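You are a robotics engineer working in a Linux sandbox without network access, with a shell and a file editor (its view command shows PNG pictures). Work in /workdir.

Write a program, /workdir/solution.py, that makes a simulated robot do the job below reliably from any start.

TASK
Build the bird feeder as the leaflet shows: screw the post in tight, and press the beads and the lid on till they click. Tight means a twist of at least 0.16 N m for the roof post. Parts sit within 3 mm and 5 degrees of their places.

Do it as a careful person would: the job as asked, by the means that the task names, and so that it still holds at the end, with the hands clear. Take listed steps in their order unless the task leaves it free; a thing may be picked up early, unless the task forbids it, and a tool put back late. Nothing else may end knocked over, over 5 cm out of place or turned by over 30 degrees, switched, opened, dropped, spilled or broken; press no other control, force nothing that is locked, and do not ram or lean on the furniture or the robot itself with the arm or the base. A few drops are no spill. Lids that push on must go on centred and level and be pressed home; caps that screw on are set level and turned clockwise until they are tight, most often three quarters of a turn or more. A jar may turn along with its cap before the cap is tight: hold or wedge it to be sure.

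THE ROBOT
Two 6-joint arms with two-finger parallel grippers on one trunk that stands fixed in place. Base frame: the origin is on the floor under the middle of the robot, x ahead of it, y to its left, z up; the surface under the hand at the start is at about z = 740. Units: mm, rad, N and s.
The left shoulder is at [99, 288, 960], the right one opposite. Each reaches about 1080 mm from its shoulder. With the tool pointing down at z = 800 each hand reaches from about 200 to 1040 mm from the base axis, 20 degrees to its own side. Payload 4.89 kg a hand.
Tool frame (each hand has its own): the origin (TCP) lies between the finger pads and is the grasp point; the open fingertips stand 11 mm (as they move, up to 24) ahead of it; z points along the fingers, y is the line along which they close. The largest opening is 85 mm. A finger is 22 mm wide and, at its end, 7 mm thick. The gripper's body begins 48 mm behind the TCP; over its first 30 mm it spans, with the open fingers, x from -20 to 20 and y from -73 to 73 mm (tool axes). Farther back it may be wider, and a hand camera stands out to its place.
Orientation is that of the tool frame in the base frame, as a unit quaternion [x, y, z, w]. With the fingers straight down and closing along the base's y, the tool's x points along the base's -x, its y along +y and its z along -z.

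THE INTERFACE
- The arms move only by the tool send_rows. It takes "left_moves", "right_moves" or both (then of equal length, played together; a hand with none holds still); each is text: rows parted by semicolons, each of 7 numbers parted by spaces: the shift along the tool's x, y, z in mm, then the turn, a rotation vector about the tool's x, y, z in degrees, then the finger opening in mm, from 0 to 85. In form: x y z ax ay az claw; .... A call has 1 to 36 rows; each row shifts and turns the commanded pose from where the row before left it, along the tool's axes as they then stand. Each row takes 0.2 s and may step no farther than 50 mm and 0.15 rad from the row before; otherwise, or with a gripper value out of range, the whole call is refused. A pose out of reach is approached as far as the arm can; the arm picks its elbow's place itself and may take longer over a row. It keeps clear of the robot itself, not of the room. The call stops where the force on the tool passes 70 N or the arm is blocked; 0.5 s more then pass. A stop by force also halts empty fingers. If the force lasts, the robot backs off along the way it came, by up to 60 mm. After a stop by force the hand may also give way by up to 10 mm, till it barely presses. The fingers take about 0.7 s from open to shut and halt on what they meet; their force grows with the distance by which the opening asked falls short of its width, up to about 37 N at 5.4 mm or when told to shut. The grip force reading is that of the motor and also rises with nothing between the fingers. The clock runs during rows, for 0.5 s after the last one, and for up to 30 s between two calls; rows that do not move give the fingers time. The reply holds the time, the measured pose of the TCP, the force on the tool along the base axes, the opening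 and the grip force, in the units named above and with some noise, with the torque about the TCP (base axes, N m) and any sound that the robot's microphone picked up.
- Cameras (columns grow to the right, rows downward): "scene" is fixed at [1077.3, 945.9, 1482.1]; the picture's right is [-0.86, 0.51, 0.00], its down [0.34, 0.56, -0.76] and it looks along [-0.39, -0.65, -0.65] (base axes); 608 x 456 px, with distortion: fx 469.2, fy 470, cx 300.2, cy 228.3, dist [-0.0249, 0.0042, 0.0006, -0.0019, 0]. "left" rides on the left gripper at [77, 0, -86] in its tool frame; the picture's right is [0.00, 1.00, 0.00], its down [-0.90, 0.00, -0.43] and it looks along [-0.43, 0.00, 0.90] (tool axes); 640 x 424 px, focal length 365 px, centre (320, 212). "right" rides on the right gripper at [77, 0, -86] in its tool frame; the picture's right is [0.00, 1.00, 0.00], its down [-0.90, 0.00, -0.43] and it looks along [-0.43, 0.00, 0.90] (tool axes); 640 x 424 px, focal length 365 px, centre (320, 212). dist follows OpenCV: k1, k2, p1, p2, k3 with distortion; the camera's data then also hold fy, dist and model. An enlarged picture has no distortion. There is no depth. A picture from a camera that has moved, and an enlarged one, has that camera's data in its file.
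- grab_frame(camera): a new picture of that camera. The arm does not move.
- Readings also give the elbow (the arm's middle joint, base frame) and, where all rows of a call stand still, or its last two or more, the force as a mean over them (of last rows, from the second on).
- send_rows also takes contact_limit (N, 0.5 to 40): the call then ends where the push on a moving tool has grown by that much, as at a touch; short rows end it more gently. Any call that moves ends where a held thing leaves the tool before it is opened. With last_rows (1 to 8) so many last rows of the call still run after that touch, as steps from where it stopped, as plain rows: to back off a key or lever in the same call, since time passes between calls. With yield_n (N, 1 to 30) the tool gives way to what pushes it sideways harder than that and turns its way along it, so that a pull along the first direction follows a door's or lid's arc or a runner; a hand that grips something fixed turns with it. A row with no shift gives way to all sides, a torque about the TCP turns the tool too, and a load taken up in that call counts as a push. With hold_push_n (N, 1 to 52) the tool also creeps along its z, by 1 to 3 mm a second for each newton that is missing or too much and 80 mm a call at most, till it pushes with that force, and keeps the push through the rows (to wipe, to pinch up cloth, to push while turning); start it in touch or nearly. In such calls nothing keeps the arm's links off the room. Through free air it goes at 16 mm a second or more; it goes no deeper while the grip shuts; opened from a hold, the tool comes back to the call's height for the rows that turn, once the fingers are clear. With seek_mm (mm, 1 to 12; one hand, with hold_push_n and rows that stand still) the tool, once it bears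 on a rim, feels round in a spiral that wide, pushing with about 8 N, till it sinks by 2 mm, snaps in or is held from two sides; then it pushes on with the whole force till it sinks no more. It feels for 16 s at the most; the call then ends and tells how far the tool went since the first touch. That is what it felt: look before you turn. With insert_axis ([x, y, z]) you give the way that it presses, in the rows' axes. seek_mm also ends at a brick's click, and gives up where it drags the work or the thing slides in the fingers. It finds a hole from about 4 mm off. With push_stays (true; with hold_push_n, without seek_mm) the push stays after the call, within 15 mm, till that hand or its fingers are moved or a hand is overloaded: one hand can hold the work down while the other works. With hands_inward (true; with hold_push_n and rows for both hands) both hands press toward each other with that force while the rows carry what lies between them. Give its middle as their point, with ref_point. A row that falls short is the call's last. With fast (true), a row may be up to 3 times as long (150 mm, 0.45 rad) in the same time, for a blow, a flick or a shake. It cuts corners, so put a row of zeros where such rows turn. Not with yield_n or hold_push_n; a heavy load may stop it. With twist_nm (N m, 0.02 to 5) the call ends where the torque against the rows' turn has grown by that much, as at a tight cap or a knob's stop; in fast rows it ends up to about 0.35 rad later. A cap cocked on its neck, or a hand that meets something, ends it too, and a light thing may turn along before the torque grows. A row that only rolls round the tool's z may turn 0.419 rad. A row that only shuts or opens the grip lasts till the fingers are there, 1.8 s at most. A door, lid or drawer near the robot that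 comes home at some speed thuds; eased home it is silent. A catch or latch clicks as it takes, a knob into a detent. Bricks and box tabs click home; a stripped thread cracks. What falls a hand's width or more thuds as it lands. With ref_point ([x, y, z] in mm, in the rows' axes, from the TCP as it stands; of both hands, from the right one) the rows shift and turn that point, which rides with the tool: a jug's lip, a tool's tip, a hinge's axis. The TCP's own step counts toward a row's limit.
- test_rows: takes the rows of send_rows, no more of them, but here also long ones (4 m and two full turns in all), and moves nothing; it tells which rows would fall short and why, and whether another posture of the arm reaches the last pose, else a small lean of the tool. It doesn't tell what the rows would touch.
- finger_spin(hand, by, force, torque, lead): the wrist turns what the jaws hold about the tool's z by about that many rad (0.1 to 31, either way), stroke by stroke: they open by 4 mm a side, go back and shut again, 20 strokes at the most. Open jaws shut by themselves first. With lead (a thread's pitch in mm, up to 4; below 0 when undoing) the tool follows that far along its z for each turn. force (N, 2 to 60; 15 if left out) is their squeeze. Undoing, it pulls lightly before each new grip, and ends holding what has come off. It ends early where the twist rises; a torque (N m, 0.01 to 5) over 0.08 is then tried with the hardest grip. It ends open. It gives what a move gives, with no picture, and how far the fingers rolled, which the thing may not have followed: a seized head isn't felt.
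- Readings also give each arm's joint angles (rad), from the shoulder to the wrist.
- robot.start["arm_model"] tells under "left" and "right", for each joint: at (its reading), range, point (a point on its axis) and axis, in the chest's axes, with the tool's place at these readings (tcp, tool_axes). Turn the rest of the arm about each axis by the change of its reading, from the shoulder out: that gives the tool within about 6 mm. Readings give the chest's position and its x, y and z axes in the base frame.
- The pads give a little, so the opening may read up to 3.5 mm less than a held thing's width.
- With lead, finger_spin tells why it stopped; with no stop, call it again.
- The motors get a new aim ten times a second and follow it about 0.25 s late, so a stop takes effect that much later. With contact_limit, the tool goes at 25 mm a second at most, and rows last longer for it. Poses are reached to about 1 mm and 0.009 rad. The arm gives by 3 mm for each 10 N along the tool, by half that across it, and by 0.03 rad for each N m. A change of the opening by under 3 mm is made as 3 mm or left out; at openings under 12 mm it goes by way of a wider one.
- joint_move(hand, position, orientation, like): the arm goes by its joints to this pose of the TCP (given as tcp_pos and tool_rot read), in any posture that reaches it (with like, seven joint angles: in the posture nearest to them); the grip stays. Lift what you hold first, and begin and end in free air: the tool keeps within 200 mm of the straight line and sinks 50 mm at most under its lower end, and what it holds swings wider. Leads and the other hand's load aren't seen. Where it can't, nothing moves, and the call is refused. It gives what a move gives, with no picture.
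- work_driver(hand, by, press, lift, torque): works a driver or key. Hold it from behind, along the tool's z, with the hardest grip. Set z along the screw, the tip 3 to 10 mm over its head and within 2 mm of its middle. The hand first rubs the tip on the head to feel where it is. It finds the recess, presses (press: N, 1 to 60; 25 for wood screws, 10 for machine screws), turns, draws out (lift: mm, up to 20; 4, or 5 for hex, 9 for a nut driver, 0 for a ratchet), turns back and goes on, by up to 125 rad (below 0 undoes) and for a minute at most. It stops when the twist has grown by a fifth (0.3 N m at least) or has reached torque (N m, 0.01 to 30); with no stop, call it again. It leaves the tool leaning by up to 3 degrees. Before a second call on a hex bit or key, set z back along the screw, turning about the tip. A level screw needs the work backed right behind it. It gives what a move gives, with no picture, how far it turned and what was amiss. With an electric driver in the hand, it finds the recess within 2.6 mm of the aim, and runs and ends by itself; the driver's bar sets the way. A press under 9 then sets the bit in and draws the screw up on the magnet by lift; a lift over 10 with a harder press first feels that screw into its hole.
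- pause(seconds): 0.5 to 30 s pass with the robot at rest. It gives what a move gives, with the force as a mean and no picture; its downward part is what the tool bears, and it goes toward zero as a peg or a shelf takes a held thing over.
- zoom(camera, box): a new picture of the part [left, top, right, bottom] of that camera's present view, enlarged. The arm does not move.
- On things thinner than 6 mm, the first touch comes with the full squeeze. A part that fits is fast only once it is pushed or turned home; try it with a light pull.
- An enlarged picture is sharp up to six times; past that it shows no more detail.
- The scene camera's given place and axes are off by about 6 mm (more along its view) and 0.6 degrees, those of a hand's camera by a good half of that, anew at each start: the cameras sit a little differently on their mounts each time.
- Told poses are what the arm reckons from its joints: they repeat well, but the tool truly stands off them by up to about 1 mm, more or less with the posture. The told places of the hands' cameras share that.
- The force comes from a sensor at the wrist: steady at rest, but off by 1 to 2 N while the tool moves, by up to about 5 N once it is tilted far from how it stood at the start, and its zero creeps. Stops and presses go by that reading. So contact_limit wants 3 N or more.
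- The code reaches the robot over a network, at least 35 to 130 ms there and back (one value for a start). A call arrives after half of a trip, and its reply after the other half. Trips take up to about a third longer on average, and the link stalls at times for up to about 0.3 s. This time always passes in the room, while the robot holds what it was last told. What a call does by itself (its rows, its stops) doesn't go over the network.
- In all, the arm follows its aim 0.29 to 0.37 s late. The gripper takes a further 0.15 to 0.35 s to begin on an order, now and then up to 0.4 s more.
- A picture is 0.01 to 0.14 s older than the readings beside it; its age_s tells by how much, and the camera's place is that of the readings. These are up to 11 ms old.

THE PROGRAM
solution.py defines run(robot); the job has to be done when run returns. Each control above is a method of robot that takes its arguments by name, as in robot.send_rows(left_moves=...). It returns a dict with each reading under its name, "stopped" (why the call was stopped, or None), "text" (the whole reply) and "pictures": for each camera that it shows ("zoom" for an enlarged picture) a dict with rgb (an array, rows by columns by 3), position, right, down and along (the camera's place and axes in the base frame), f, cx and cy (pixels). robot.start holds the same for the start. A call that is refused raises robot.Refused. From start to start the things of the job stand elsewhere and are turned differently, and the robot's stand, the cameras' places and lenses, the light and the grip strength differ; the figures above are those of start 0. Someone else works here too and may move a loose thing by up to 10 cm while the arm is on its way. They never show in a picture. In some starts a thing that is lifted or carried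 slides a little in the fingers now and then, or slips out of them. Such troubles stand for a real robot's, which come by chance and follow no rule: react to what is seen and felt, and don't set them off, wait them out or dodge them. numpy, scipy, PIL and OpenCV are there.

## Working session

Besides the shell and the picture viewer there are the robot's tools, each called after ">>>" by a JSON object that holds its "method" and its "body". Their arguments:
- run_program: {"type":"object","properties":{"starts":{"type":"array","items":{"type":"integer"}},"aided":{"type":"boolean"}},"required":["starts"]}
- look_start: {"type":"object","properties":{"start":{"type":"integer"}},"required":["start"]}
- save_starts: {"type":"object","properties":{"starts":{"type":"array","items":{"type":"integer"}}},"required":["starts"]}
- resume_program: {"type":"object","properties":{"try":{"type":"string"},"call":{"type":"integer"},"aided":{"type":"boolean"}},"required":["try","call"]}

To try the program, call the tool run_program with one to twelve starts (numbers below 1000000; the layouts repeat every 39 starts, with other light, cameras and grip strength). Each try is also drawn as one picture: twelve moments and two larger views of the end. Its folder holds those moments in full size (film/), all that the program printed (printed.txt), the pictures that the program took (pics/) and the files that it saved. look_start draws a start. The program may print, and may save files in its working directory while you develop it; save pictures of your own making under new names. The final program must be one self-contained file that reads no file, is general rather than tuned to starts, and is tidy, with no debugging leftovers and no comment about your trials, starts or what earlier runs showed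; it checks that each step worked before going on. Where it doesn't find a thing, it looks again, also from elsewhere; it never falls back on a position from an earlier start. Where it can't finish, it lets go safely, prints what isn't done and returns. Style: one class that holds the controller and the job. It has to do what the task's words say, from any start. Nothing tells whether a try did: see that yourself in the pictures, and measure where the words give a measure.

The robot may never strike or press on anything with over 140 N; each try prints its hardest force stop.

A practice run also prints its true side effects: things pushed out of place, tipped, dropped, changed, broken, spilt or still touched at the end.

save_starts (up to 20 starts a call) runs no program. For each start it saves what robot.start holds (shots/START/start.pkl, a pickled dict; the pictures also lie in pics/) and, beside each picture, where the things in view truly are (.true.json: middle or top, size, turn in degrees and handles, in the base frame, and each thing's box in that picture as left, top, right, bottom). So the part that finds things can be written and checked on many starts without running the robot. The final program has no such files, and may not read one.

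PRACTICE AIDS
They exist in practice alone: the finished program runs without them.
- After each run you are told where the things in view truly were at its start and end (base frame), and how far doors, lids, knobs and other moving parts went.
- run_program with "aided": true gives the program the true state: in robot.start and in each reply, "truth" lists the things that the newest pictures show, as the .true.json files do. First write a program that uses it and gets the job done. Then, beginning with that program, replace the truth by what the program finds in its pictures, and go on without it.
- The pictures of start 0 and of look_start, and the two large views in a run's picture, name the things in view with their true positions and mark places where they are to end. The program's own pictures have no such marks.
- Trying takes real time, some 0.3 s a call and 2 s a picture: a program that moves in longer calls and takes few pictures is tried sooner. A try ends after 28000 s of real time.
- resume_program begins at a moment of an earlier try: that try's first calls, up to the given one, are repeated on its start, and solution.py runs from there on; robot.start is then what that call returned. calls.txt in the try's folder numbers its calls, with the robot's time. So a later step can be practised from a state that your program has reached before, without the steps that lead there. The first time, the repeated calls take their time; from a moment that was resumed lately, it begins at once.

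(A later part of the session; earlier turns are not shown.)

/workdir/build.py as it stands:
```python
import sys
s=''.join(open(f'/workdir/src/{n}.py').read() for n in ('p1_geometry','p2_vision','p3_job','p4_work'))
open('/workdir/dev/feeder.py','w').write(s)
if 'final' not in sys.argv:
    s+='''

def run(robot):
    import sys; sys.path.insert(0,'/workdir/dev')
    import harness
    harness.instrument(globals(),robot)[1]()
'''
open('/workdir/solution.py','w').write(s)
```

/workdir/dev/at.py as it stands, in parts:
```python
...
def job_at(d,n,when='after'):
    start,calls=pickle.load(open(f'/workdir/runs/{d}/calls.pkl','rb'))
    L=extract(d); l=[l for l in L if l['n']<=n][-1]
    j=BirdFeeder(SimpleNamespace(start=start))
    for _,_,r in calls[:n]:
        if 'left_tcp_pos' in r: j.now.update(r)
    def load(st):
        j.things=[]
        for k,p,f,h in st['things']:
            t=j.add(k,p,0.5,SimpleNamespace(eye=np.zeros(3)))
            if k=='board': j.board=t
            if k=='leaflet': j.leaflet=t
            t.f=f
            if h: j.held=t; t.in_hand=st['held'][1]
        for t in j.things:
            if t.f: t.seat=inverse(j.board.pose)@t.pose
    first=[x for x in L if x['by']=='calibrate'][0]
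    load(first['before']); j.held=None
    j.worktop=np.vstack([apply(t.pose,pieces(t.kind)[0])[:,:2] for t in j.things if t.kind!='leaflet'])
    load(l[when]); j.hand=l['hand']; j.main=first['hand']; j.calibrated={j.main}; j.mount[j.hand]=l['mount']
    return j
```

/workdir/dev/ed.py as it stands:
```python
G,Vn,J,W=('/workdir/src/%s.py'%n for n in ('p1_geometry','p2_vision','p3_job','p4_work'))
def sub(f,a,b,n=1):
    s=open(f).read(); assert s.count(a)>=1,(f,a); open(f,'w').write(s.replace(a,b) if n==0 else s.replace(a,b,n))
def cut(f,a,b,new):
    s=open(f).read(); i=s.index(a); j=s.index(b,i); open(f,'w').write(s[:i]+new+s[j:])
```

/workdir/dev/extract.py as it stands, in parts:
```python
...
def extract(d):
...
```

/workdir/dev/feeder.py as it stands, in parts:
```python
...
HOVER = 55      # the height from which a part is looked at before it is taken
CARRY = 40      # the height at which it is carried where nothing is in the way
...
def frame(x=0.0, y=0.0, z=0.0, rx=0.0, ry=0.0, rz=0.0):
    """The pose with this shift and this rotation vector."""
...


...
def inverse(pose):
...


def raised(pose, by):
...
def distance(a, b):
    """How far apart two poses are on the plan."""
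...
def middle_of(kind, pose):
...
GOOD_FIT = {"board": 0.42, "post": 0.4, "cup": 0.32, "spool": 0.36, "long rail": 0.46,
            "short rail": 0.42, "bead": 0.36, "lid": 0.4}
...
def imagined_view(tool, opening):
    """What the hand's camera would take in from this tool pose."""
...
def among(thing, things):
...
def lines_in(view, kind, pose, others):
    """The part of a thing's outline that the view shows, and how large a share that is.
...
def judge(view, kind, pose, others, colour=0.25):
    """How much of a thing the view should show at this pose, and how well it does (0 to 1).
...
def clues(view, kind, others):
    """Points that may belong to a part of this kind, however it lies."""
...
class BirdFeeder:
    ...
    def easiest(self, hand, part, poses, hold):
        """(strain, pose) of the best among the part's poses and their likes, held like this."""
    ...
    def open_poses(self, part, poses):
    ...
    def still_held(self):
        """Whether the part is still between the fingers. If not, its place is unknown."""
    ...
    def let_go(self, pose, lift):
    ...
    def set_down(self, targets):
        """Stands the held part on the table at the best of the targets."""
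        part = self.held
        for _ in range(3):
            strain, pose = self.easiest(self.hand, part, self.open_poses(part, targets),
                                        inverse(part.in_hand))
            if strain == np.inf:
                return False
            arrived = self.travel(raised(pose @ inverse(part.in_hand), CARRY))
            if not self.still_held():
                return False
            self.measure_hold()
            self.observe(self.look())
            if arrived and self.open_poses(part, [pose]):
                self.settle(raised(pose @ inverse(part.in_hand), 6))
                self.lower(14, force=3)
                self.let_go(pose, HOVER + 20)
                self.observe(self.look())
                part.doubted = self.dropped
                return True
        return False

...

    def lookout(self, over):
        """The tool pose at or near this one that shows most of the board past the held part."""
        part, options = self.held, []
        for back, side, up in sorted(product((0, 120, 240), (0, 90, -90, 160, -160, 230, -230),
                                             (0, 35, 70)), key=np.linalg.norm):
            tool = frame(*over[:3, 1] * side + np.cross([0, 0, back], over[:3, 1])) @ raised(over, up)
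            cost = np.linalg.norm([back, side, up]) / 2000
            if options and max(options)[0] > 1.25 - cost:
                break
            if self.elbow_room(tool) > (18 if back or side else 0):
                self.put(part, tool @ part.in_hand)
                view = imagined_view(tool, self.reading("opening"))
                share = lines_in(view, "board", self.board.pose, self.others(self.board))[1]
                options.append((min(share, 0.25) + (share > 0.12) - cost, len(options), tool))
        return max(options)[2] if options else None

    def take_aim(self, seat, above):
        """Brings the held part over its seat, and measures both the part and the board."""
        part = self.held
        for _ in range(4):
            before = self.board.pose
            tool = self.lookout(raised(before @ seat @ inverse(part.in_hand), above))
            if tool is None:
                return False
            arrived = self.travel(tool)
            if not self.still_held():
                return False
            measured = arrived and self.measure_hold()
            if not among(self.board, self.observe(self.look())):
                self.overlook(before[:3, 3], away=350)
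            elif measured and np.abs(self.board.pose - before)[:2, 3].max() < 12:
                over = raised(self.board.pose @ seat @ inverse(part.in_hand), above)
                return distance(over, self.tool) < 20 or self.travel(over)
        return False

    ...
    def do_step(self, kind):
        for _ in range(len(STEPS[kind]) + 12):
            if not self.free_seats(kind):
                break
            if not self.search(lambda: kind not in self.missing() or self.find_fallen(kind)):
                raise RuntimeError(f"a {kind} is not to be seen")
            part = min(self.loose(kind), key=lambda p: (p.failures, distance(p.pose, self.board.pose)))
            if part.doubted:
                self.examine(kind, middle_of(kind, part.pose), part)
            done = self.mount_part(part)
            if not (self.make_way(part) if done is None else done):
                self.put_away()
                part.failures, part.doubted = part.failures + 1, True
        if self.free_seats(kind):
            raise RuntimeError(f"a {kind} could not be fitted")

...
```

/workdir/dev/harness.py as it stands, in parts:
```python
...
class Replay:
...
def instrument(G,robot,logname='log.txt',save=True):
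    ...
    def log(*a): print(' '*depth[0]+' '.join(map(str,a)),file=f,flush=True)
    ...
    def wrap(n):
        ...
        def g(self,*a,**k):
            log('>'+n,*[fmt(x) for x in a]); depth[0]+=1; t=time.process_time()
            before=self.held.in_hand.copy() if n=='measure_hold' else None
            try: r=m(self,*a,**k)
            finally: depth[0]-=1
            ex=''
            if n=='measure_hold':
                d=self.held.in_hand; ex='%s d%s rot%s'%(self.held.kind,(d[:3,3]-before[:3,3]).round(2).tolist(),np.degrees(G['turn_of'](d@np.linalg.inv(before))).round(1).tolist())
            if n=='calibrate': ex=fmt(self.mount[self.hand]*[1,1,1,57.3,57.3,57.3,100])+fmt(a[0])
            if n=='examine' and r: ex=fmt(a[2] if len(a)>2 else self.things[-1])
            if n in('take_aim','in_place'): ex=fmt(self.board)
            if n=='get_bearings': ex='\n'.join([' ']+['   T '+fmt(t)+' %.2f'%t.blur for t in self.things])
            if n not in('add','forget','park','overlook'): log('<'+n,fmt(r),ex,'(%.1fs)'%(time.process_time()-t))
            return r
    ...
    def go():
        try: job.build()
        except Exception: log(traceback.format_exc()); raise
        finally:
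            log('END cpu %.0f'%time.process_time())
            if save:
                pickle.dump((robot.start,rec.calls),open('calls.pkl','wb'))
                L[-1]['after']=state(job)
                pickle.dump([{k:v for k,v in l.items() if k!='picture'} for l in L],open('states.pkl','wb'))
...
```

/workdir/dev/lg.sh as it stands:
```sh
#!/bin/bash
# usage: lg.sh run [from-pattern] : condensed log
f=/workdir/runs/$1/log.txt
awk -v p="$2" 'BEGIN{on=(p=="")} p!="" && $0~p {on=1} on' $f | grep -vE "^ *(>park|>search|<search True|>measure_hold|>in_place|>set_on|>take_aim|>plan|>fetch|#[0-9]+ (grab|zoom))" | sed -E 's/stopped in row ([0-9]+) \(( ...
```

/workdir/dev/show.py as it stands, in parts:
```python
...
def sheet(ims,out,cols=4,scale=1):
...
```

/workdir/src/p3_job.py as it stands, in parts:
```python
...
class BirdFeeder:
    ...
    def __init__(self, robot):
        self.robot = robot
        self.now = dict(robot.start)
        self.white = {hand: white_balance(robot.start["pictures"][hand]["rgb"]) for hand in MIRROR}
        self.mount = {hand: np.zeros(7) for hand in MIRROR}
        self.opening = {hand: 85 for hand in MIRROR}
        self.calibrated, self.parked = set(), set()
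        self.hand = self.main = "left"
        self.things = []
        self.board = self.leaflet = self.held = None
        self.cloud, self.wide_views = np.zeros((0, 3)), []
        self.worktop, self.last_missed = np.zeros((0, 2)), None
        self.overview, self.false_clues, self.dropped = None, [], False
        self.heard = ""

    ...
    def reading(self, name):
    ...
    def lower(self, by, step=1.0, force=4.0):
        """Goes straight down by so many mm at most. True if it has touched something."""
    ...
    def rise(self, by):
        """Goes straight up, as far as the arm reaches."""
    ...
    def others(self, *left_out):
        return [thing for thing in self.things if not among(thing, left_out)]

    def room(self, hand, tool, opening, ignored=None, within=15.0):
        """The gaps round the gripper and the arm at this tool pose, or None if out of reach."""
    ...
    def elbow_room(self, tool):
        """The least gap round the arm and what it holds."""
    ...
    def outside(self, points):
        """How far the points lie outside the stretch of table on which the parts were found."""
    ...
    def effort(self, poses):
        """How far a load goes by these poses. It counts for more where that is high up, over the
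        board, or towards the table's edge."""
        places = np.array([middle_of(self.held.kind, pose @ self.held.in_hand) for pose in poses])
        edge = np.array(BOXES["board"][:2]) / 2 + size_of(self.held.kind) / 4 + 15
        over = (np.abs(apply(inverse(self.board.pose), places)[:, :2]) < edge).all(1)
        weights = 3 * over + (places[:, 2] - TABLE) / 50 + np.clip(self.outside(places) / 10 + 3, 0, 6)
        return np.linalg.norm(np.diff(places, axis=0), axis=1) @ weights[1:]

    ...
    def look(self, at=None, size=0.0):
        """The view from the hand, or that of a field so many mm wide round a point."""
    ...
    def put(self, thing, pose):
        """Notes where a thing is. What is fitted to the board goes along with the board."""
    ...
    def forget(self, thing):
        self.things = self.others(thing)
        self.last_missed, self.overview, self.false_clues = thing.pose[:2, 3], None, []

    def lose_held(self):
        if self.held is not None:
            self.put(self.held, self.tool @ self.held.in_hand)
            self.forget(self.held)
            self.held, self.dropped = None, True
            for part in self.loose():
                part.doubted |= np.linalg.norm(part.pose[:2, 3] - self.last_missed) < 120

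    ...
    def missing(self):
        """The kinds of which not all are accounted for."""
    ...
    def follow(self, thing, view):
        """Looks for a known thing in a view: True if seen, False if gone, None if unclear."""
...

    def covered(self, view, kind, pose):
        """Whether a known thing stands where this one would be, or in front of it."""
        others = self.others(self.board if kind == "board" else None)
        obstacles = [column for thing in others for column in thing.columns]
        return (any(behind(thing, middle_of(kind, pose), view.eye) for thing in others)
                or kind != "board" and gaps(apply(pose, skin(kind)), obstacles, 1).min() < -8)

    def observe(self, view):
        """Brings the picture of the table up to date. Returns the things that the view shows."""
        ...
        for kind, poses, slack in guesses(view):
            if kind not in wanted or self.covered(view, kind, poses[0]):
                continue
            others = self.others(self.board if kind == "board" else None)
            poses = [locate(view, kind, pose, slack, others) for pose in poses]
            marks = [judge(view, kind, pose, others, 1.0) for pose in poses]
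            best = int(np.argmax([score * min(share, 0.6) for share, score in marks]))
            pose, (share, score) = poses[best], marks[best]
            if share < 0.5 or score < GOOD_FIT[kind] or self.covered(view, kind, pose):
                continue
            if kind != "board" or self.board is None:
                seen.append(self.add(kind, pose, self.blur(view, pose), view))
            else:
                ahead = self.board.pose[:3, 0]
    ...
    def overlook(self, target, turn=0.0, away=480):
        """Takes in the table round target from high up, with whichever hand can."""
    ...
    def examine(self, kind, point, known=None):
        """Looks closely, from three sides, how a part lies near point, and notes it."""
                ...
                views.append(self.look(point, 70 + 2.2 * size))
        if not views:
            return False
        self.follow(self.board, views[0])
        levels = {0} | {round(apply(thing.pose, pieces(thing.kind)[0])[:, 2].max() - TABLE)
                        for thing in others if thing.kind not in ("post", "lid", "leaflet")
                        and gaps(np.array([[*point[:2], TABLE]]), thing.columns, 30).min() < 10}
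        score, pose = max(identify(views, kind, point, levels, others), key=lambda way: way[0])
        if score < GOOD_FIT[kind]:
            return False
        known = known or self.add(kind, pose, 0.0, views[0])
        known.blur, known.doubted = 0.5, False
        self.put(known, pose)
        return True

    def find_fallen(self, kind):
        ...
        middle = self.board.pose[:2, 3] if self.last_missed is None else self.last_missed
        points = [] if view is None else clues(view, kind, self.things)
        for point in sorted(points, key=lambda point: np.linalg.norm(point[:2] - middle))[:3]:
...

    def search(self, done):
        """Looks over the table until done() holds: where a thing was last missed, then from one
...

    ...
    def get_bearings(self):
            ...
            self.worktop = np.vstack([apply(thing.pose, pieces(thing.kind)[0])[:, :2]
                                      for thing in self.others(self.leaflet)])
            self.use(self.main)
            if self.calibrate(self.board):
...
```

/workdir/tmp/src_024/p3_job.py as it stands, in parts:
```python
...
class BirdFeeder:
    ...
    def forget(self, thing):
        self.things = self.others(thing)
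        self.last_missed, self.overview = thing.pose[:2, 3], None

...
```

View /workdir/tmp/a.png

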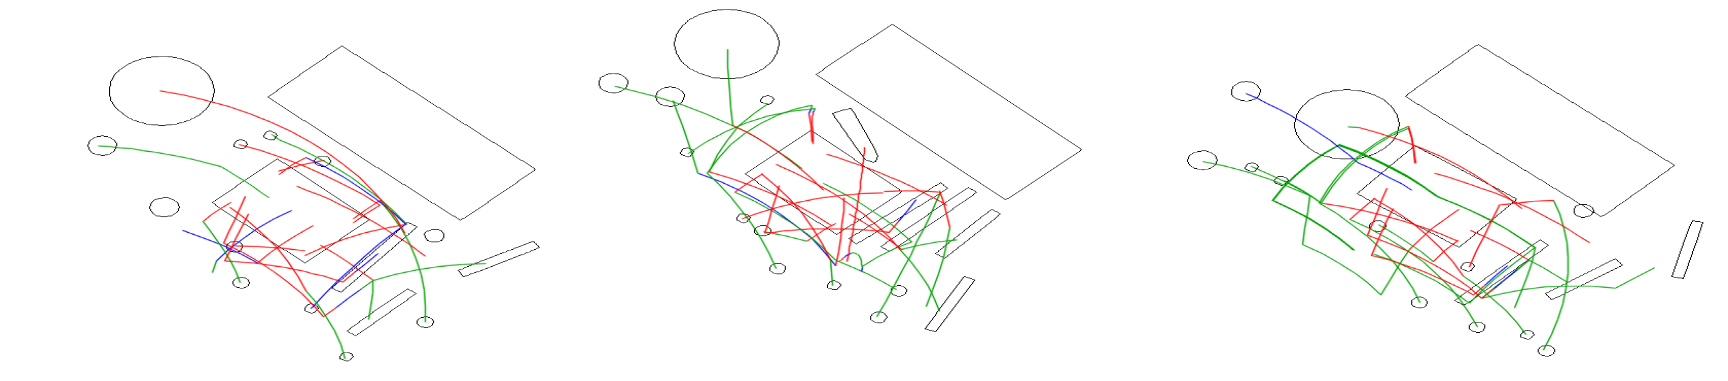

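```bash
cd /workdir; python3 - <<'E'
import sys; sys.path.insert(0,'dev')
from ed import *
sub(J,"np.clip(self.outside(places) / 10 + 3, 0, 6)","np.clip(self.outside(places) / 10 + 1, 0, 6)")
cut(W,'    def lookout(','    def take_aim(','''    def lookout(self, over):
        """The tool pose at or near this one that shows most of the board past the held part."""
        part, options, best = self.held, [], (-np.inf, None)
        for back, side, up in product((0, 120, 240), (0, 90, -90, 160, -160, 230, -230), (0, 35, 70)):
            tool = frame(*over[:3, 1] * side + np.cross([0, 0, back], over[:3, 1])) @ raised(over, up)
            cost = (np.linalg.norm([back, side, up]) + distance(tool, self.tool) / 4) / 2000
            options.append((cost, 18 if back or side else 0, tool))
        for cost, room, tool in sorted(options, key=lambda option: option[0]):
            if best[0] < 1.25 - cost and self.elbow_room(tool) > room:
                self.put(part, tool @ part.in_hand)
                view = imagined_view(tool, self.reading("opening"))
                share = lines_in(view, "board", self.board.pose, self.others(self.board))[1]
                merit = min(share, 0.25) + (share > 0.12) - cost
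                best = max(best, (merit, tool), key=lambda option: option[0])
        return best[1]

''')
E
python3 build.py; cat > dev/hook.py <<'E'
SEED=1; PROB={'spool':.5,'bead':.6,'cup':.5,'long rail':.6,'short rail':.6,'post':.3,'lid':.7}
exec(open('/workdir/dev/hook_drop.py').read())
E
cat > dev/rec.sh <<'E'
#!/bin/bash
for d in /workdir/runs/$1*; do echo "== $(basename $d) $(cat $d/printed.txt | cut -c1-80)"; grep -E "left the tool|TRUTH|<examine|>rearrange|<rearrange|<nudge|=False|<(in_place|set_on|press_home|set_down) (False|None)|Error" $d/log.txt | sed -E 's/^ +//; s/ \(([0-9.]+)s\)$/ \1s/; s/FORCED left the tool/DROP/; s/<examine/ex/; s/TRUTH \[\(?/ T /; s/(thread|wooden|seed|roof|pot) //g; s/\.0([],)])/\1/g' | tr -d "'" | cut -c1-120 | awk '/^ T /{printf "%s",$0; next}{printf "\n%s",$0}'; echo; done
E
chmod +x dev/rec.sh; sed -i "s/if n=='examine' and r: ex=fmt(a\[2\] if len(a)>2 else self.things\[-1\])/if n=='examine' and r:\n                p=a[2] if len(a)>2 else self.things[-1]; ex='#%d %s %s t%.0f'%(len(rec.calls),p.kind,G['middle_of'](p.kind,p.pose).round().astype(int).tolist(),np.degrees(np.arccos(min(p.pose[2,2],1))))/" dev/harness.py; sed -i "s/log('<'+n,fmt(r),ex,/log('<'+n,fmt(r),ex or '#%d'%len(rec.calls),/" dev/harness.py; grep -n "examine" dev/harness.py
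```

```text
39:TRACED='nudge examine find_fallen get_bearings search overlook calibrate do_step mount_part fetch plan rearrange set_down set_on take_aim measure_hold screw_in press_home in_place put_away make_way lose_held add forget park'.split()
56:            if n=='examine' and r:
```

>>> {"method": "run_program", "body": {"starts": [2,11,15,16], "aided": true}}

```text
start 2: the program crashed; ended at 393 s after 123 calls; force stops 0; side effects: none; picture: runs/025_start2/film.png
truly, at the start (base frame, mm): feeder board middle [657.0, 93.0, 780.0], turned -52.0 degrees; seed cup middle [723.0, 384.0, 763.0], turned 130.0 degrees; seed cup middle [889.0, 561.0, 763.0], turned 123.0 degrees; thread spool middle [718.0, 215.0, 754.0], turned 52.0 degrees; thread spool middle [563.0, 308.0, 754.0], turned -107.0 degrees; thread spool middle [453.0, 147.0, 754.0], turned 29.0 degrees; thread spool middle [565.0, -118.0, 754.0], turned -138.0 degrees; long rail middle [582.0, -4.0, 746.0], turned -46.0 degrees; long rail middle [500.0, 21.0, 746.0], turned 138.0 degrees; short rail middle [465.0, -60.0, 746.0], turned -6.0 degrees; short rail middle [581.0, -200.0, 746.0], turned -46.0 degrees; roof post middle [667.0, 258.0, 807.0], turned -111.0 degrees; wooden bead middle [802.0, 218.0, 751.0], turned 168.0 degrees; wooden bead middle [764.0, 298.0, 751.0], turned 54.0 degrees; wooden bead middle [373.0, 91.0, 751.0], turned -139.0 degrees; wooden bead middle [310.0, 2.0, 751.0], turned 110.0 degrees
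truly, at the end (base frame, mm): feeder board middle [658.0, 94.0, 780.0], turned -55.0 degrees; seed cup middle [686.0, 276.0, 761.0], turned 121.0 degrees; seed cup middle [889.0, 561.0, 763.0], turned 123.0 degrees; thread spool middle [718.0, 215.0, 754.0], turned 52.0 degrees; thread spool middle [563.0, 308.0, 754.0], turned -107.0 degrees; thread spool middle [453.0, 147.0, 754.0], turned 29.0 degrees; thread spool middle [565.0, -118.0, 754.0], turned -138.0 degrees; long rail middle [582.0, -4.0, 746.0], turned -46.0 degrees; long rail middle [500.0, 21.0, 746.0], turned 138.0 degrees; short rail middle [465.0, -60.0, 746.0], turned -6.0 degrees; short rail middle [581.0, -200.0, 746.0], turned -46.0 degrees; roof post middle [658.0, 94.0, 826.0], turned -134.0 degrees; wooden bead middle [802.0, 218.0, 751.0], turned 168.0 degrees; wooden bead middle [764.0, 298.0, 751.0], turned 54.0 degrees; wooden bead middle [373.0, 91.0, 751.0], turned -139.0 degrees; wooden bead middle [310.0, 2.0, 751.0], turned 110.0 degrees
Traceback (most recent call last):
  File "solution.py", line 1813, in run
    harness.instrument(globals(),robot)[1]()
    ~~~~~~~~~~~~~~~~~~~~~~~~~~~~~~~~~~~~~~^^
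  File "/workdir/dev/harness.py", line 83, in go
    try: job.build()
         ~~~~~~~~~^^
  File "solution.py", line 1796, in build
    self.do_step(kind)
    ~~~~~~~~~~~~^^^^^^
  File "/workdir/dev/harness.py", line 50, in g
    try: r=m(self,*a,**k)
           ~^^^^^^^^^^^^^
  File "solution.py", line 1780, in do_step
    if not self.search(lambda: kind not in self.missing() or self.find_fallen(kind)):
           ~~~~~~~~~~~^^^^^^^^^^^^^^^^^^^^^^^^^^^^^^^^^^^^^^^^^^^^^^^^^^^^^^^^^^^^^^
  File "/workdir/dev/harness.py", line 50, in g
    try: r=m(self,*a,**k)
           ~^^^^^^^^^^^^^
  File "solution.py", line 1298, in search
    while not done():
              ~~~~^^
  File "solution.py", line 1780, in <lambda>
    if not self.search(lambda: kind not in self.missing() or self.find_fallen(kind)):
                                                             ~~~~~~~~~~~~~~~~^^^^^^
  File "/workdir/dev/harness.py", line 50, in g
    try: r=m(self,*a,**k)
           ~^^^^^^^^^^^^^
  File "solution.py", line 1288, in find_fallen
    if self.examine(kind, point):
       ~~~~~~~~~~~~^^^^^^^^^^^^^
  File "<string>", line 27, in examine
  File "/workdir/dev/harness.py", line 57, in g
    p=a[2] if len(a)>2 else self.things[-1]; ex='#%d %s %s t%.0f'%(len(rec.calls),p.kind,G['middle_of'](p.kind,p.pose).round().astype(int).tolist(),np.degrees(np.arccos(min(p.pose[2,2],1))))
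                                                                                  ^^^^^^
AttributeError: 'NoneType' object has no attribute 'kind'

start 11: the program crashed; ended at 620 s after 211 calls; force stops 0; side effects: none; picture: runs/025_start11/film.png
truly, at the start (base frame, mm): feeder board middle [675.0, 161.0, 780.0], turned 17.0 degrees; seed cup middle [717.0, 431.0, 763.0], turned -119.0 degrees; seed cup middle [914.0, 189.0, 763.0], turned 125.0 degrees; thread spool middle [442.0, 71.0, 754.0], turned 73.0 degrees; thread spool middle [387.0, 46.0, 754.0], turned 168.0 degrees; thread spool middle [320.0, 54.0, 754.0], turned -42.0 degrees; thread spool middle [501.0, -207.0, 754.0], turned -110.0 degrees; long rail middle [571.0, 37.0, 746.0], turned -42.0 degrees; long rail middle [552.0, -37.0, 746.0], turned -39.0 degrees; short rail middle [530.0, -92.0, 746.0], turned -45.0 degrees; short rail middle [501.0, -131.0, 746.0], turned -41.0 degrees; roof post middle [792.0, 324.0, 754.0], turned 19.0 degrees; wooden bead middle [573.0, 299.0, 751.0], turned -132.0 degrees; wooden bead middle [813.0, 460.0, 751.0], turned 22.0 degrees; wooden bead middle [378.0, 142.0, 751.0], turned 49.0 degrees; wooden bead middle [339.0, -11.0, 751.0], turned -59.0 degrees
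truly, at the end (base frame, mm): feeder board middle [674.0, 160.0, 780.0], turned 17.0 degrees; seed cup middle [719.0, 174.0, 774.0], turned 93.0 degrees; seed cup middle [630.0, 147.0, 774.0], turned 112.0 degrees; thread spool middle [577.0, 188.0, 772.0], turned 45.0 degrees; thread spool middle [772.0, 133.0, 772.0], turned 137.0 degrees; thread spool middle [549.0, 67.0, 766.0], turned 39.0 degrees; thread spool middle [501.0, -207.0, 754.0], turned -110.0 degrees; long rail middle [571.0, 37.0, 746.0], turned -42.0 degrees; long rail middle [552.0, -37.0, 746.0], turned -39.0 degrees; short rail middle [530.0, -92.0, 746.0], turned -45.0 degrees; short rail middle [501.0, -131.0, 746.0], turned -41.0 degrees; roof post middle [674.0, 160.0, 826.0], turned 151.0 degrees; wooden bead middle [573.0, 299.0, 751.0], turned -132.0 degrees; wooden bead middle [813.0, 460.0, 751.0], turned 22.0 degrees; wooden bead middle [378.0, 142.0, 751.0], turned 49.0 degrees; wooden bead middle [339.0, -11.0, 751.0], turned -59.0 degrees
Traceback (most recent call last):
  File "solution.py", line 1813, in run
    harness.instrument(globals(),robot)[1]()
    ~~~~~~~~~~~~~~~~~~~~~~~~~~~~~~~~~~~~~~^^
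  File "/workdir/dev/harness.py", line 83, in go
    try: job.build()
         ~~~~~~~~~^^
  File "solution.py", line 1796, in build
    self.do_step(kind)
    ~~~~~~~~~~~~^^^^^^
  File "/workdir/dev/harness.py", line 50, in g
    try: r=m(self,*a,**k)
           ~^^^^^^^^^^^^^
  File "solution.py", line 1780, in do_step
    if not self.search(lambda: kind not in self.missing() or self.find_fallen(kind)):
           ~~~~~~~~~~~^^^^^^^^^^^^^^^^^^^^^^^^^^^^^^^^^^^^^^^^^^^^^^^^^^^^^^^^^^^^^^
  File "/workdir/dev/harness.py", line 50, in g
    try: r=m(self,*a,**k)
           ~^^^^^^^^^^^^^
  File "solution.py", line 1298, in search
    while not done():
              ~~~~^^
  File "solution.py", line 1780, in <lambda>
    if not self.search(lambda: kind not in self.missing() or self.find_fallen(kind)):
                                                             ~~~~~~~~~~~~~~~~^^^^^^
  File "/workdir/dev/harness.py", line 50, in g
    try: r=m(self,*a,**k)
           ~^^^^^^^^^^^^^
  File "solution.py", line 1288, in find_fallen
    if self.examine(kind, point):
       ~~~~~~~~~~~~^^^^^^^^^^^^^
  File "<string>", line 27, in examine
  File "/workdir/dev/harness.py", line 57, in g
    p=a[2] if len(a)>2 else self.things[-1]; ex='#%d %s %s t%.0f'%(len(rec.calls),p.kind,G['middle_of'](p.kind,p.pose).round().astype(int).tolist(),np.degrees(np.arccos(min(p.pose[2,2],1))))
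                                                                                  ^^^^^^
AttributeError: 'NoneType' object has no attribute 'kind'

start 15: the program crashed; ended at 389 s after 136 calls; force stops 0; side effects: none; picture: runs/025_start15/film.png
truly, at the start (base frame, mm): feeder board middle [788.0, 256.0, 780.0], turned -34.0 degrees; seed cup middle [885.0, 511.0, 763.0], turned 119.0 degrees; seed cup middle [956.0, 599.0, 763.0], turned 132.0 degrees; thread spool middle [638.0, 166.0, 754.0], turned -104.0 degrees; thread spool middle [529.0, -2.0, 754.0], turned -180.0 degrees; thread spool middle [547.0, -76.0, 754.0], turned -51.0 degrees; thread spool middle [392.0, 53.0, 754.0], turned 154.0 degrees; long rail middle [631.0, 78.0, 746.0], turned -46.0 degrees; long rail middle [704.0, -49.0, 746.0], turned -45.0 degrees; short rail middle [563.0, 84.0, 746.0], turned 130.0 degrees; short rail middle [634.0, -56.0, 746.0], turned -51.0 degrees; roof post middle [739.0, 434.0, 807.0], turned 130.0 degrees; wooden bead middle [824.0, 426.0, 751.0], turned 131.0 degrees; wooden bead middle [683.0, 140.0, 751.0], turned -72.0 degrees; wooden bead middle [436.0, 25.0, 751.0], turned -172.0 degrees; wooden bead middle [423.0, 122.0, 751.0], turned -13.0 degrees
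truly, at the end (base frame, mm): feeder board middle [787.0, 255.0, 780.0], turned -34.0 degrees; seed cup middle [749.0, 282.0, 774.0], turned 95.0 degrees; seed cup middle [1040.0, 542.0, 763.0], turned -23.0 degrees; thread spool middle [529.0, -2.0, 754.0], turned -180.0 degrees; thread spool middle [547.0, -76.0, 754.0], turned -51.0 degrees; thread spool middle [392.0, 53.0, 754.0], turned 154.0 degrees; long rail middle [631.0, 78.0, 746.0], turned -46.0 degrees; long rail middle [704.0, -49.0, 746.0], turned -45.0 degrees; short rail middle [563.0, 84.0, 746.0], turned 130.0 degrees; short rail middle [634.0, -56.0, 746.0], turned -51.0 degrees; roof post middle [787.0, 255.0, 826.0], turned 119.0 degrees; wooden bead middle [824.0, 426.0, 751.0], turned 131.0 degrees; wooden bead middle [436.0, 25.0, 751.0], turned -172.0 degrees; wooden bead middle [423.0, 122.0, 751.0], turned -13.0 degrees; pot lid middle [991.0, 370.0, 764.0], turned -141.0 degrees; drip tube middle [1058.0, 684.0, 743.0]
Traceback (most recent call last):
  File "solution.py", line 1813, in run
    harness.instrument(globals(),robot)[1]()
    ~~~~~~~~~~~~~~~~~~~~~~~~~~~~~~~~~~~~~~^^
  File "/workdir/dev/harness.py", line 83, in go
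    try: job.build()
         ~~~~~~~~~^^
  File "solution.py", line 1796, in build
    self.do_step(kind)
    ~~~~~~~~~~~~^^^^^^
  File "/workdir/dev/harness.py", line 50, in g
    try: r=m(self,*a,**k)
           ~^^^^^^^^^^^^^
  File "solution.py", line 1780, in do_step
    if not self.search(lambda: kind not in self.missing() or self.find_fallen(kind)):
           ~~~~~~~~~~~^^^^^^^^^^^^^^^^^^^^^^^^^^^^^^^^^^^^^^^^^^^^^^^^^^^^^^^^^^^^^^
  File "/workdir/dev/harness.py", line 50, in g
    try: r=m(self,*a,**k)
           ~^^^^^^^^^^^^^
  File "solution.py", line 1298, in search
    while not done():
              ~~~~^^
  File "solution.py", line 1780, in <lambda>
    if not self.search(lambda: kind not in self.missing() or self.find_fallen(kind)):
                                                             ~~~~~~~~~~~~~~~~^^^^^^
  File "/workdir/dev/harness.py", line 50, in g
    try: r=m(self,*a,**k)
           ~^^^^^^^^^^^^^
  File "solution.py", line 1288, in find_fallen
    if self.examine(kind, point):
       ~~~~~~~~~~~~^^^^^^^^^^^^^
  File "<string>", line 27, in examine
  File "/workdir/dev/harness.py", line 57, in g
    p=a[2] if len(a)>2 else self.things[-1]; ex='#%d %s %s t%.0f'%(len(rec.calls),p.kind,G['middle_of'](p.kind,p.pose).round().astype(int).tolist(),np.degrees(np.arccos(min(p.pose[2,2],1))))
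                                                                                  ^^^^^^
AttributeError: 'NoneType' object has no attribute 'kind'

start 16: the program ran to its end; ended at 289 s after 59 calls; force stops 0; side effects: bf post on the floor; picture: runs/025_start16/film.png
truly, at the start (base frame, mm): feeder board middle [685.0, 221.0, 780.0], turned -137.0 degrees; seed cup middle [782.0, 444.0, 763.0], turned -89.0 degrees; seed cup middle [675.0, 467.0, 763.0], turned -63.0 degrees; thread spool middle [414.0, 56.0, 754.0], turned -139.0 degrees; thread spool middle [541.0, 359.0, 754.0], turned -56.0 degrees; thread spool middle [467.0, 195.0, 754.0], turned 163.0 degrees; thread spool middle [625.0, -143.0, 754.0], turned 62.0 degrees; long rail middle [594.0, 85.0, 746.0], turned -55.0 degrees; long rail middle [558.0, 36.0, 746.0], turned -48.0 degrees; short rail middle [513.0, -6.0, 746.0], turned 121.0 degrees; short rail middle [312.0, 125.0, 746.0], turned -145.0 degrees; roof post middle [560.0, 302.0, 754.0], turned 124.0 degrees; wooden bead middle [881.0, 640.0, 751.0], turned -79.0 degrees; wooden bead middle [656.0, 348.0, 751.0], turned 44.0 degrees; wooden bead middle [468.0, 129.0, 751.0], turned 135.0 degrees; wooden bead middle [755.0, 353.0, 751.0], turned 114.0 degrees
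truly, at the end (base frame, mm): feeder board middle [685.0, 221.0, 780.0], turned -137.0 degrees; seed cup middle [782.0, 444.0, 763.0], turned -89.0 degrees; thread spool middle [414.0, 56.0, 754.0], turned -139.0 degrees; thread spool middle [541.0, 359.0, 754.0], turned -56.0 degrees; thread spool middle [467.0, 195.0, 754.0], turned 163.0 degrees; thread spool middle [625.0, -143.0, 754.0], turned 62.0 degrees; long rail middle [594.0, 85.0, 746.0], turned -55.0 degrees; long rail middle [558.0, 36.0, 746.0], turned -48.0 degrees; short rail middle [513.0, -6.0, 746.0], turned 121.0 degrees; short rail middle [312.0, 125.0, 746.0], turned -145.0 degrees; roof post middle [399.0, 610.0, 14.0], turned -104.0 degrees; wooden bead middle [656.0, 348.0, 751.0], turned 44.0 degrees; wooden bead middle [468.0, 129.0, 751.0], turned 135.0 degrees; wooden bead middle [755.0, 353.0, 751.0], turned 114.0 degrees; pot lid middle [1005.0, 417.0, 764.0], turned 23.0 degrees; drip tube middle [1049.0, 746.0, 743.0]
Stopped: a post could not be fitted. Not fitted: post, cup, spool, long rail, short rail, bead, lid.
```

```bash
cd /workdir; sed -i "s/p=a\[2\] if len(a)>2 else self.things\[-1\]/p=a[2] if len(a)>2 and a[2] else self.things[-1]/; s/except Exception: log(traceback.format_exc()); raise/except Exception:\n            import sys; log(traceback.format_exc()); sys.tracebacklimit=0; raise/" dev/harness.py; W=170 dev/lg.sh 025_start16 ">do_step" | head -60
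```

```text
>do_step post
 >mount_part post<515.1 258.6 756.4 y36.1 t91.3>
 <mount_part None #29
 >make_way post<515.1 258.6 756.4 y36.1 t91.3>
  >rearrange post<515.1 258.6 756.4 y36.1 t91.3>
    <plan [<515.1 258.6 756.4 y36.1 t91.3>,<-13.2 0.0 106.2 y0.0 t125.0>] #29
    #30 l t89 n14  p[600.6, 321.1, 821.9] F[0.5, -0.9, 0.4] T-0.1 o38.4 
    #32 l t94 n12 {'contact_limit': 6} p[594.5, 326.9, 768.4] F[0.5, -0.5, -0.1] T-0.06 o38.4 
    #33 l t95 n1  p[594.6, 327.0, 768.6] F[0.5, -0.9, 0.3] T-0.09 o26.4 
    #34 l t96 n3  p[594.4, 326.8, 807.5] F[0.4, -0.8, -0.7] T-0.11 o26.4 
   <fetch True #34
   >set_down [8]
    #35 l t104 n36  p[577.7, 291.3, 943.3] F[-0.5, 2.2, -0.2] T-0.19 o25.6 
    #36 l t107 n8  p[534.5, 286.0, 947.2] F[-0.5, 2.6, 0.4] T-0.26 o42.4 heard: thud, thud, thud
    FORCED left the tool post at [535. 286. 962.]
    >lose_held
     >forget post<549.0 286.5 840.0 y0.0 t0.3>
    <lose_held None #36
    #37 l t109 n1  p[534.5, 285.9, 947.3] F[-0.5, 2.8, 0.2] T-0.29 o0.0 
   <set_down False #37
  <rearrange False #37
 <make_way False #37
 >put_away
 <put_away None #37
 >mount_part post<925.9 785.0 756.4 y45.4 t91.3>
 <mount_part None #37
 >make_way post<925.9 785.0 756.4 y45.4 t91.3>
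  >rearrange post<925.9 785.0 756.4 y45.4 t91.3>
    <plan None #37
   <fetch None #37
    <plan None #37
   <fetch None #37
    <plan None #37
   <fetch None #37
    <plan None #37
   <fetch None #37
  <rearrange None #37
  >nudge post<925.9 785.0 756.4 y45.4 t91.3>
  <nudge False #37
 <make_way False #37
 >put_away
 <put_away None #37
 >examine post [973.32, 832.99, 754.92] post<925.9 785.0 756.4 y45.4 t91.3>
  #38 l t116 n26  p[932.1, 815.3, 889.0] F[0.2, 0.8, 0.1] T0.0 o85.2 
 <examine False #39
 TRUTH []
 >mount_part post<925.9 785.0 756.4 y45.4 t91.3>
 <mount_part None #39
 >make_way post<925.9 785.0 756.4 y45.4 t91.3>
  >rearrange post<925.9 785.0 756.4 y45.4 t91.3>
    <plan None #39
   <fetch None #39
    <plan None #39
   <fetch None #39
    <plan None #39
   <fetch None #39
    <plan None #39
   <fetch None #39
  <rearrange None #39
  >nudge post<925.9 785.0 756.4 y45.4 t91.3>
```

View /workdir/runs/025_start16/film.png

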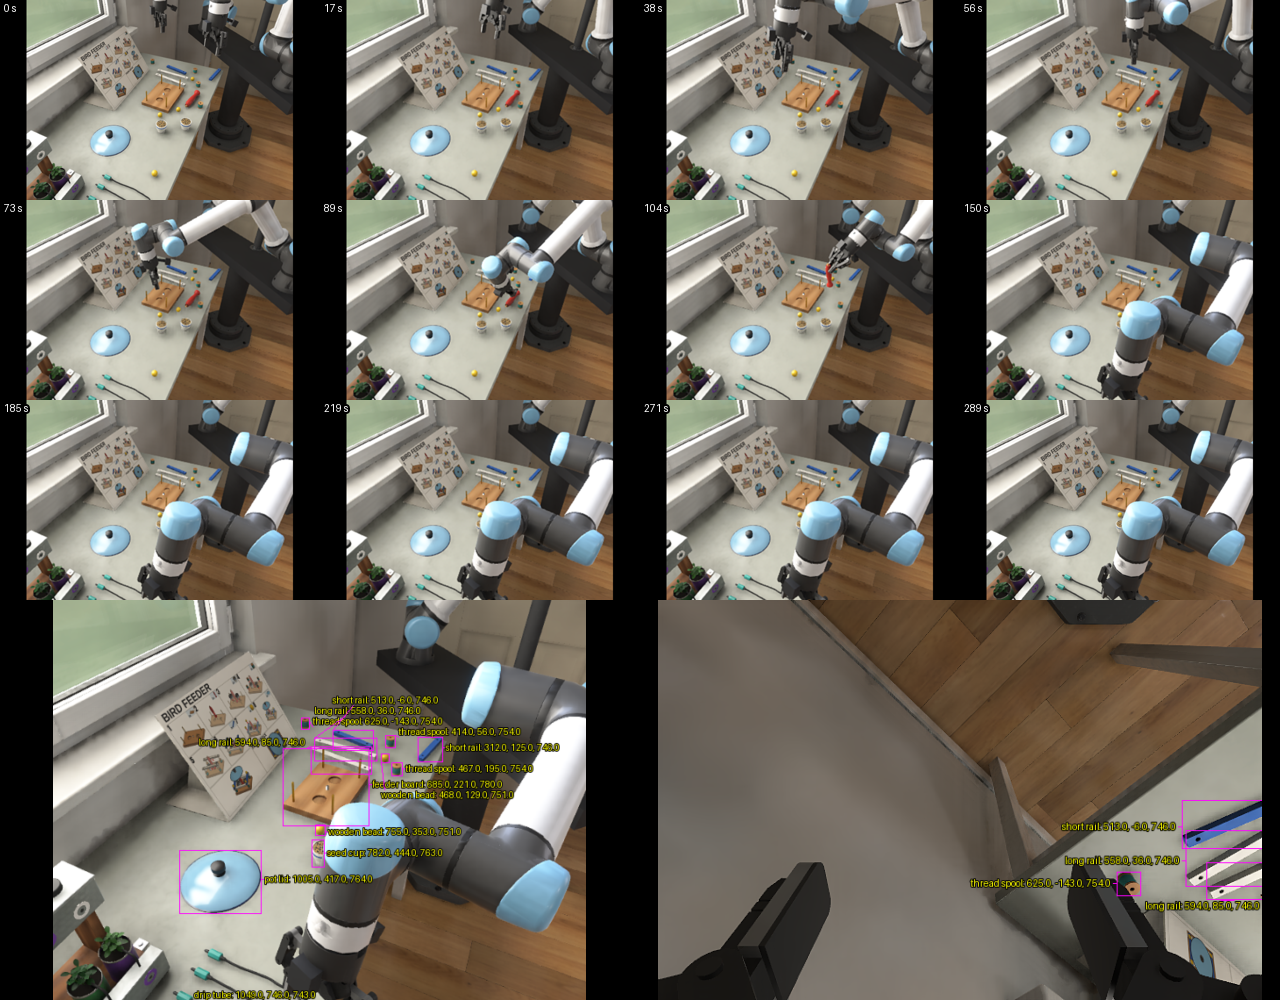

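```bash
cd /workdir/dev; grep -B3 "add post" ../runs/025_start16/log.txt | cut -c1-100; python3 - <<'E'
from at import *
L=extract('025_start16')
l=[l for l in L if any(k=='post' and p[1,3]>700 for k,p,_,_ in l['after']['things'])][0]
v=V(l); p=[p for k,p,_,_ in l['after']['things'] if k=='post' and p[1,3]>700][0]
print(l['n'],judge(v,'post',p,[],1.0))
sheet([ov(v,'post',p,col=(0,255,0)),np.clip(V(get('025_start16',39)).rgb,0,255).astype(np.uint8)],'/workdir/tmp/a.png',2,1)
E
```

```text
>get_bearings
 >add board <686.5 222.8 740.0 y42.6 t0.0> 2.54 view
 >add post <508.9 262.6 756.4 y36.8 t91.3> 2.04 view
--
  #25 grab_frame
  #26 l t78 n17  p[614.8, 155.2, 923.5] F[0.4, 0.9, -0.4] T0.0 o85.2 
  #27 grab_frame
  >add post <925.9 785.0 756.4 y45.4 t91.3> 3.78 view
27 (np.float64(0.573170731707317), np.float64(0.414713299134299))
```

View /workdir/tmp/a.png

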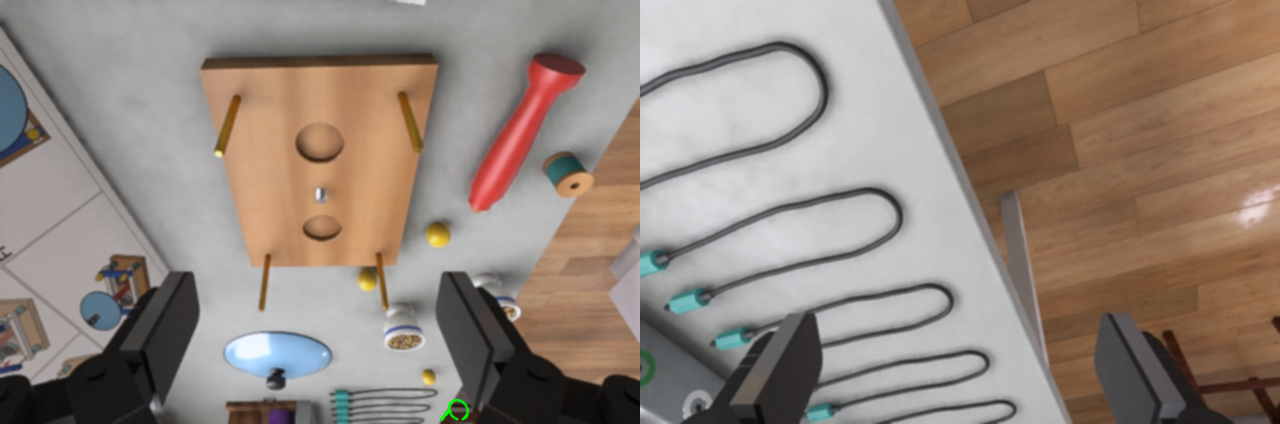

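```bash
cd /workdir; python3 - <<'E'
import sys; sys.path.insert(0,'dev')
from ed import *
sub(J,'''for thing in self.others(self.leaflet)])
''','''for thing in self.things
                                      if thing.kind not in ("post", "lid", "leaflet")])
''')
sub(J,'''[:, :2]
                                      for thing in self.things
                                      if''','''[:, :2]
                                      for thing in self.things if''')
sub(J,'self.overview, self.false_clues, self.dropped = None, [], False','self.overview, self.mirages, self.dropped = None, [], False')
sub(J,'self.last_missed, self.overview, self.false_clues = thing.pose[:2, 3], None, []','self.last_missed, self.overview = thing.pose[:2, 3], None')
sub(J,'self.held, self.dropped = None, True','self.held, self.dropped, self.mirages = None, True, []')
sub(J,'''    def covered(self, view, kind, pose):
        """Whether a known thing stands where this one would be, or in front of it."""
''','''    def mirage(self, point):
        """Whether close looks have twice found nothing here."""
        return sum(np.linalg.norm((point - other)[:2]) < 25 for other in self.mirages) > 1

    def covered(self, view, kind, pose):
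        """Whether a known thing stands where this one would be, or in front of it."""
''')
sub(J,'''            if share < 0.5 or score < GOOD_FIT[kind] or self.covered(view, kind, pose):
                continue
''','''            surplus = kind != "board" and kind not in self.missing()
            if (share < 0.5 + 0.2 * surplus or score < GOOD_FIT[kind] + 0.05 * surplus
                    or self.covered(view, kind, pose) or self.mirage(middle_of(kind, pose))):
                continue
''')
sub(J,'''        if not views:
            return False
        self.follow(self.board, views[0])
''','''        if not views:
            self.overlook(point, away=330)
            return among(known, self.things)
        self.follow(self.board, views[0])
''')
sub(J,'''        if score < GOOD_FIT[kind]:
            return False
        known = known or''','''        if score < GOOD_FIT[kind]:
            self.mirages.append(point)
            self.things = others
            return False
        known = known or''')
cut(J,'''        points = [] if view is None else clues''','    def search(','''        points = [point for point in ([] if view is None else clues(view, kind, self.things))
                  if np.linalg.norm(point[:2] - middle) < 450 and not self.mirage(point)]
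        points.sort(key=lambda point: np.linalg.norm(point[:2] - middle))
        return any(self.examine(kind, point) for point in points[:3])

''')
sub(W,'''            if part.doubted:
                self.examine(kind, middle_of(kind, part.pose), part)
''','''            if part.doubted and not self.examine(kind, middle_of(kind, part.pose), part):
                continue
''')
sub(W,'''                self.lower(14, force=3)
                self.let_go(pose, HOVER + 20)
                self.observe(self.look())
                part.doubted = self.dropped
                return True
''','''                if self.lower(20, force=3) and self.still_held():
                    self.let_go(pose, HOVER + 20)
                    self.observe(self.look())
                    part.doubted = self.dropped
                    return True
                self.rise(CARRY)
                targets = [target for target in targets if distance(target, pose) > 40]
''')
sub(W,'''        for _ in range(3):
            strain, pose = self.easiest(self.hand, part, self.open_poses(part, targets),
                                        inverse(part.in_hand))
            if strain == np.inf:
''','''        for _ in range(3):
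            strain, pose = self.easiest(self.hand, part, self.open_poses(part, targets),
                                        inverse(part.in_hand))
            if strain == np.inf or not self.still_held():
''')
E
sed -i "s/if t.kind!='leaflet'\])/if t.kind not in ('post','lid','leaflet')])/" dev/at.py; python3 build.py; grep -n -A3 "self.worktop = np" src/p3_job.py; sed -i 's/SEED=1/SEED=2/' dev/hook.py
```

```text
444:            self.worktop = np.vstack([apply(thing.pose, pieces(thing.kind)[0])[:, :2]
445-                                      for thing in self.things if thing.kind not in ("post", "lid", "leaflet")])
446-            self.use(self.main)
447-            if self.calibrate(self.board):
```

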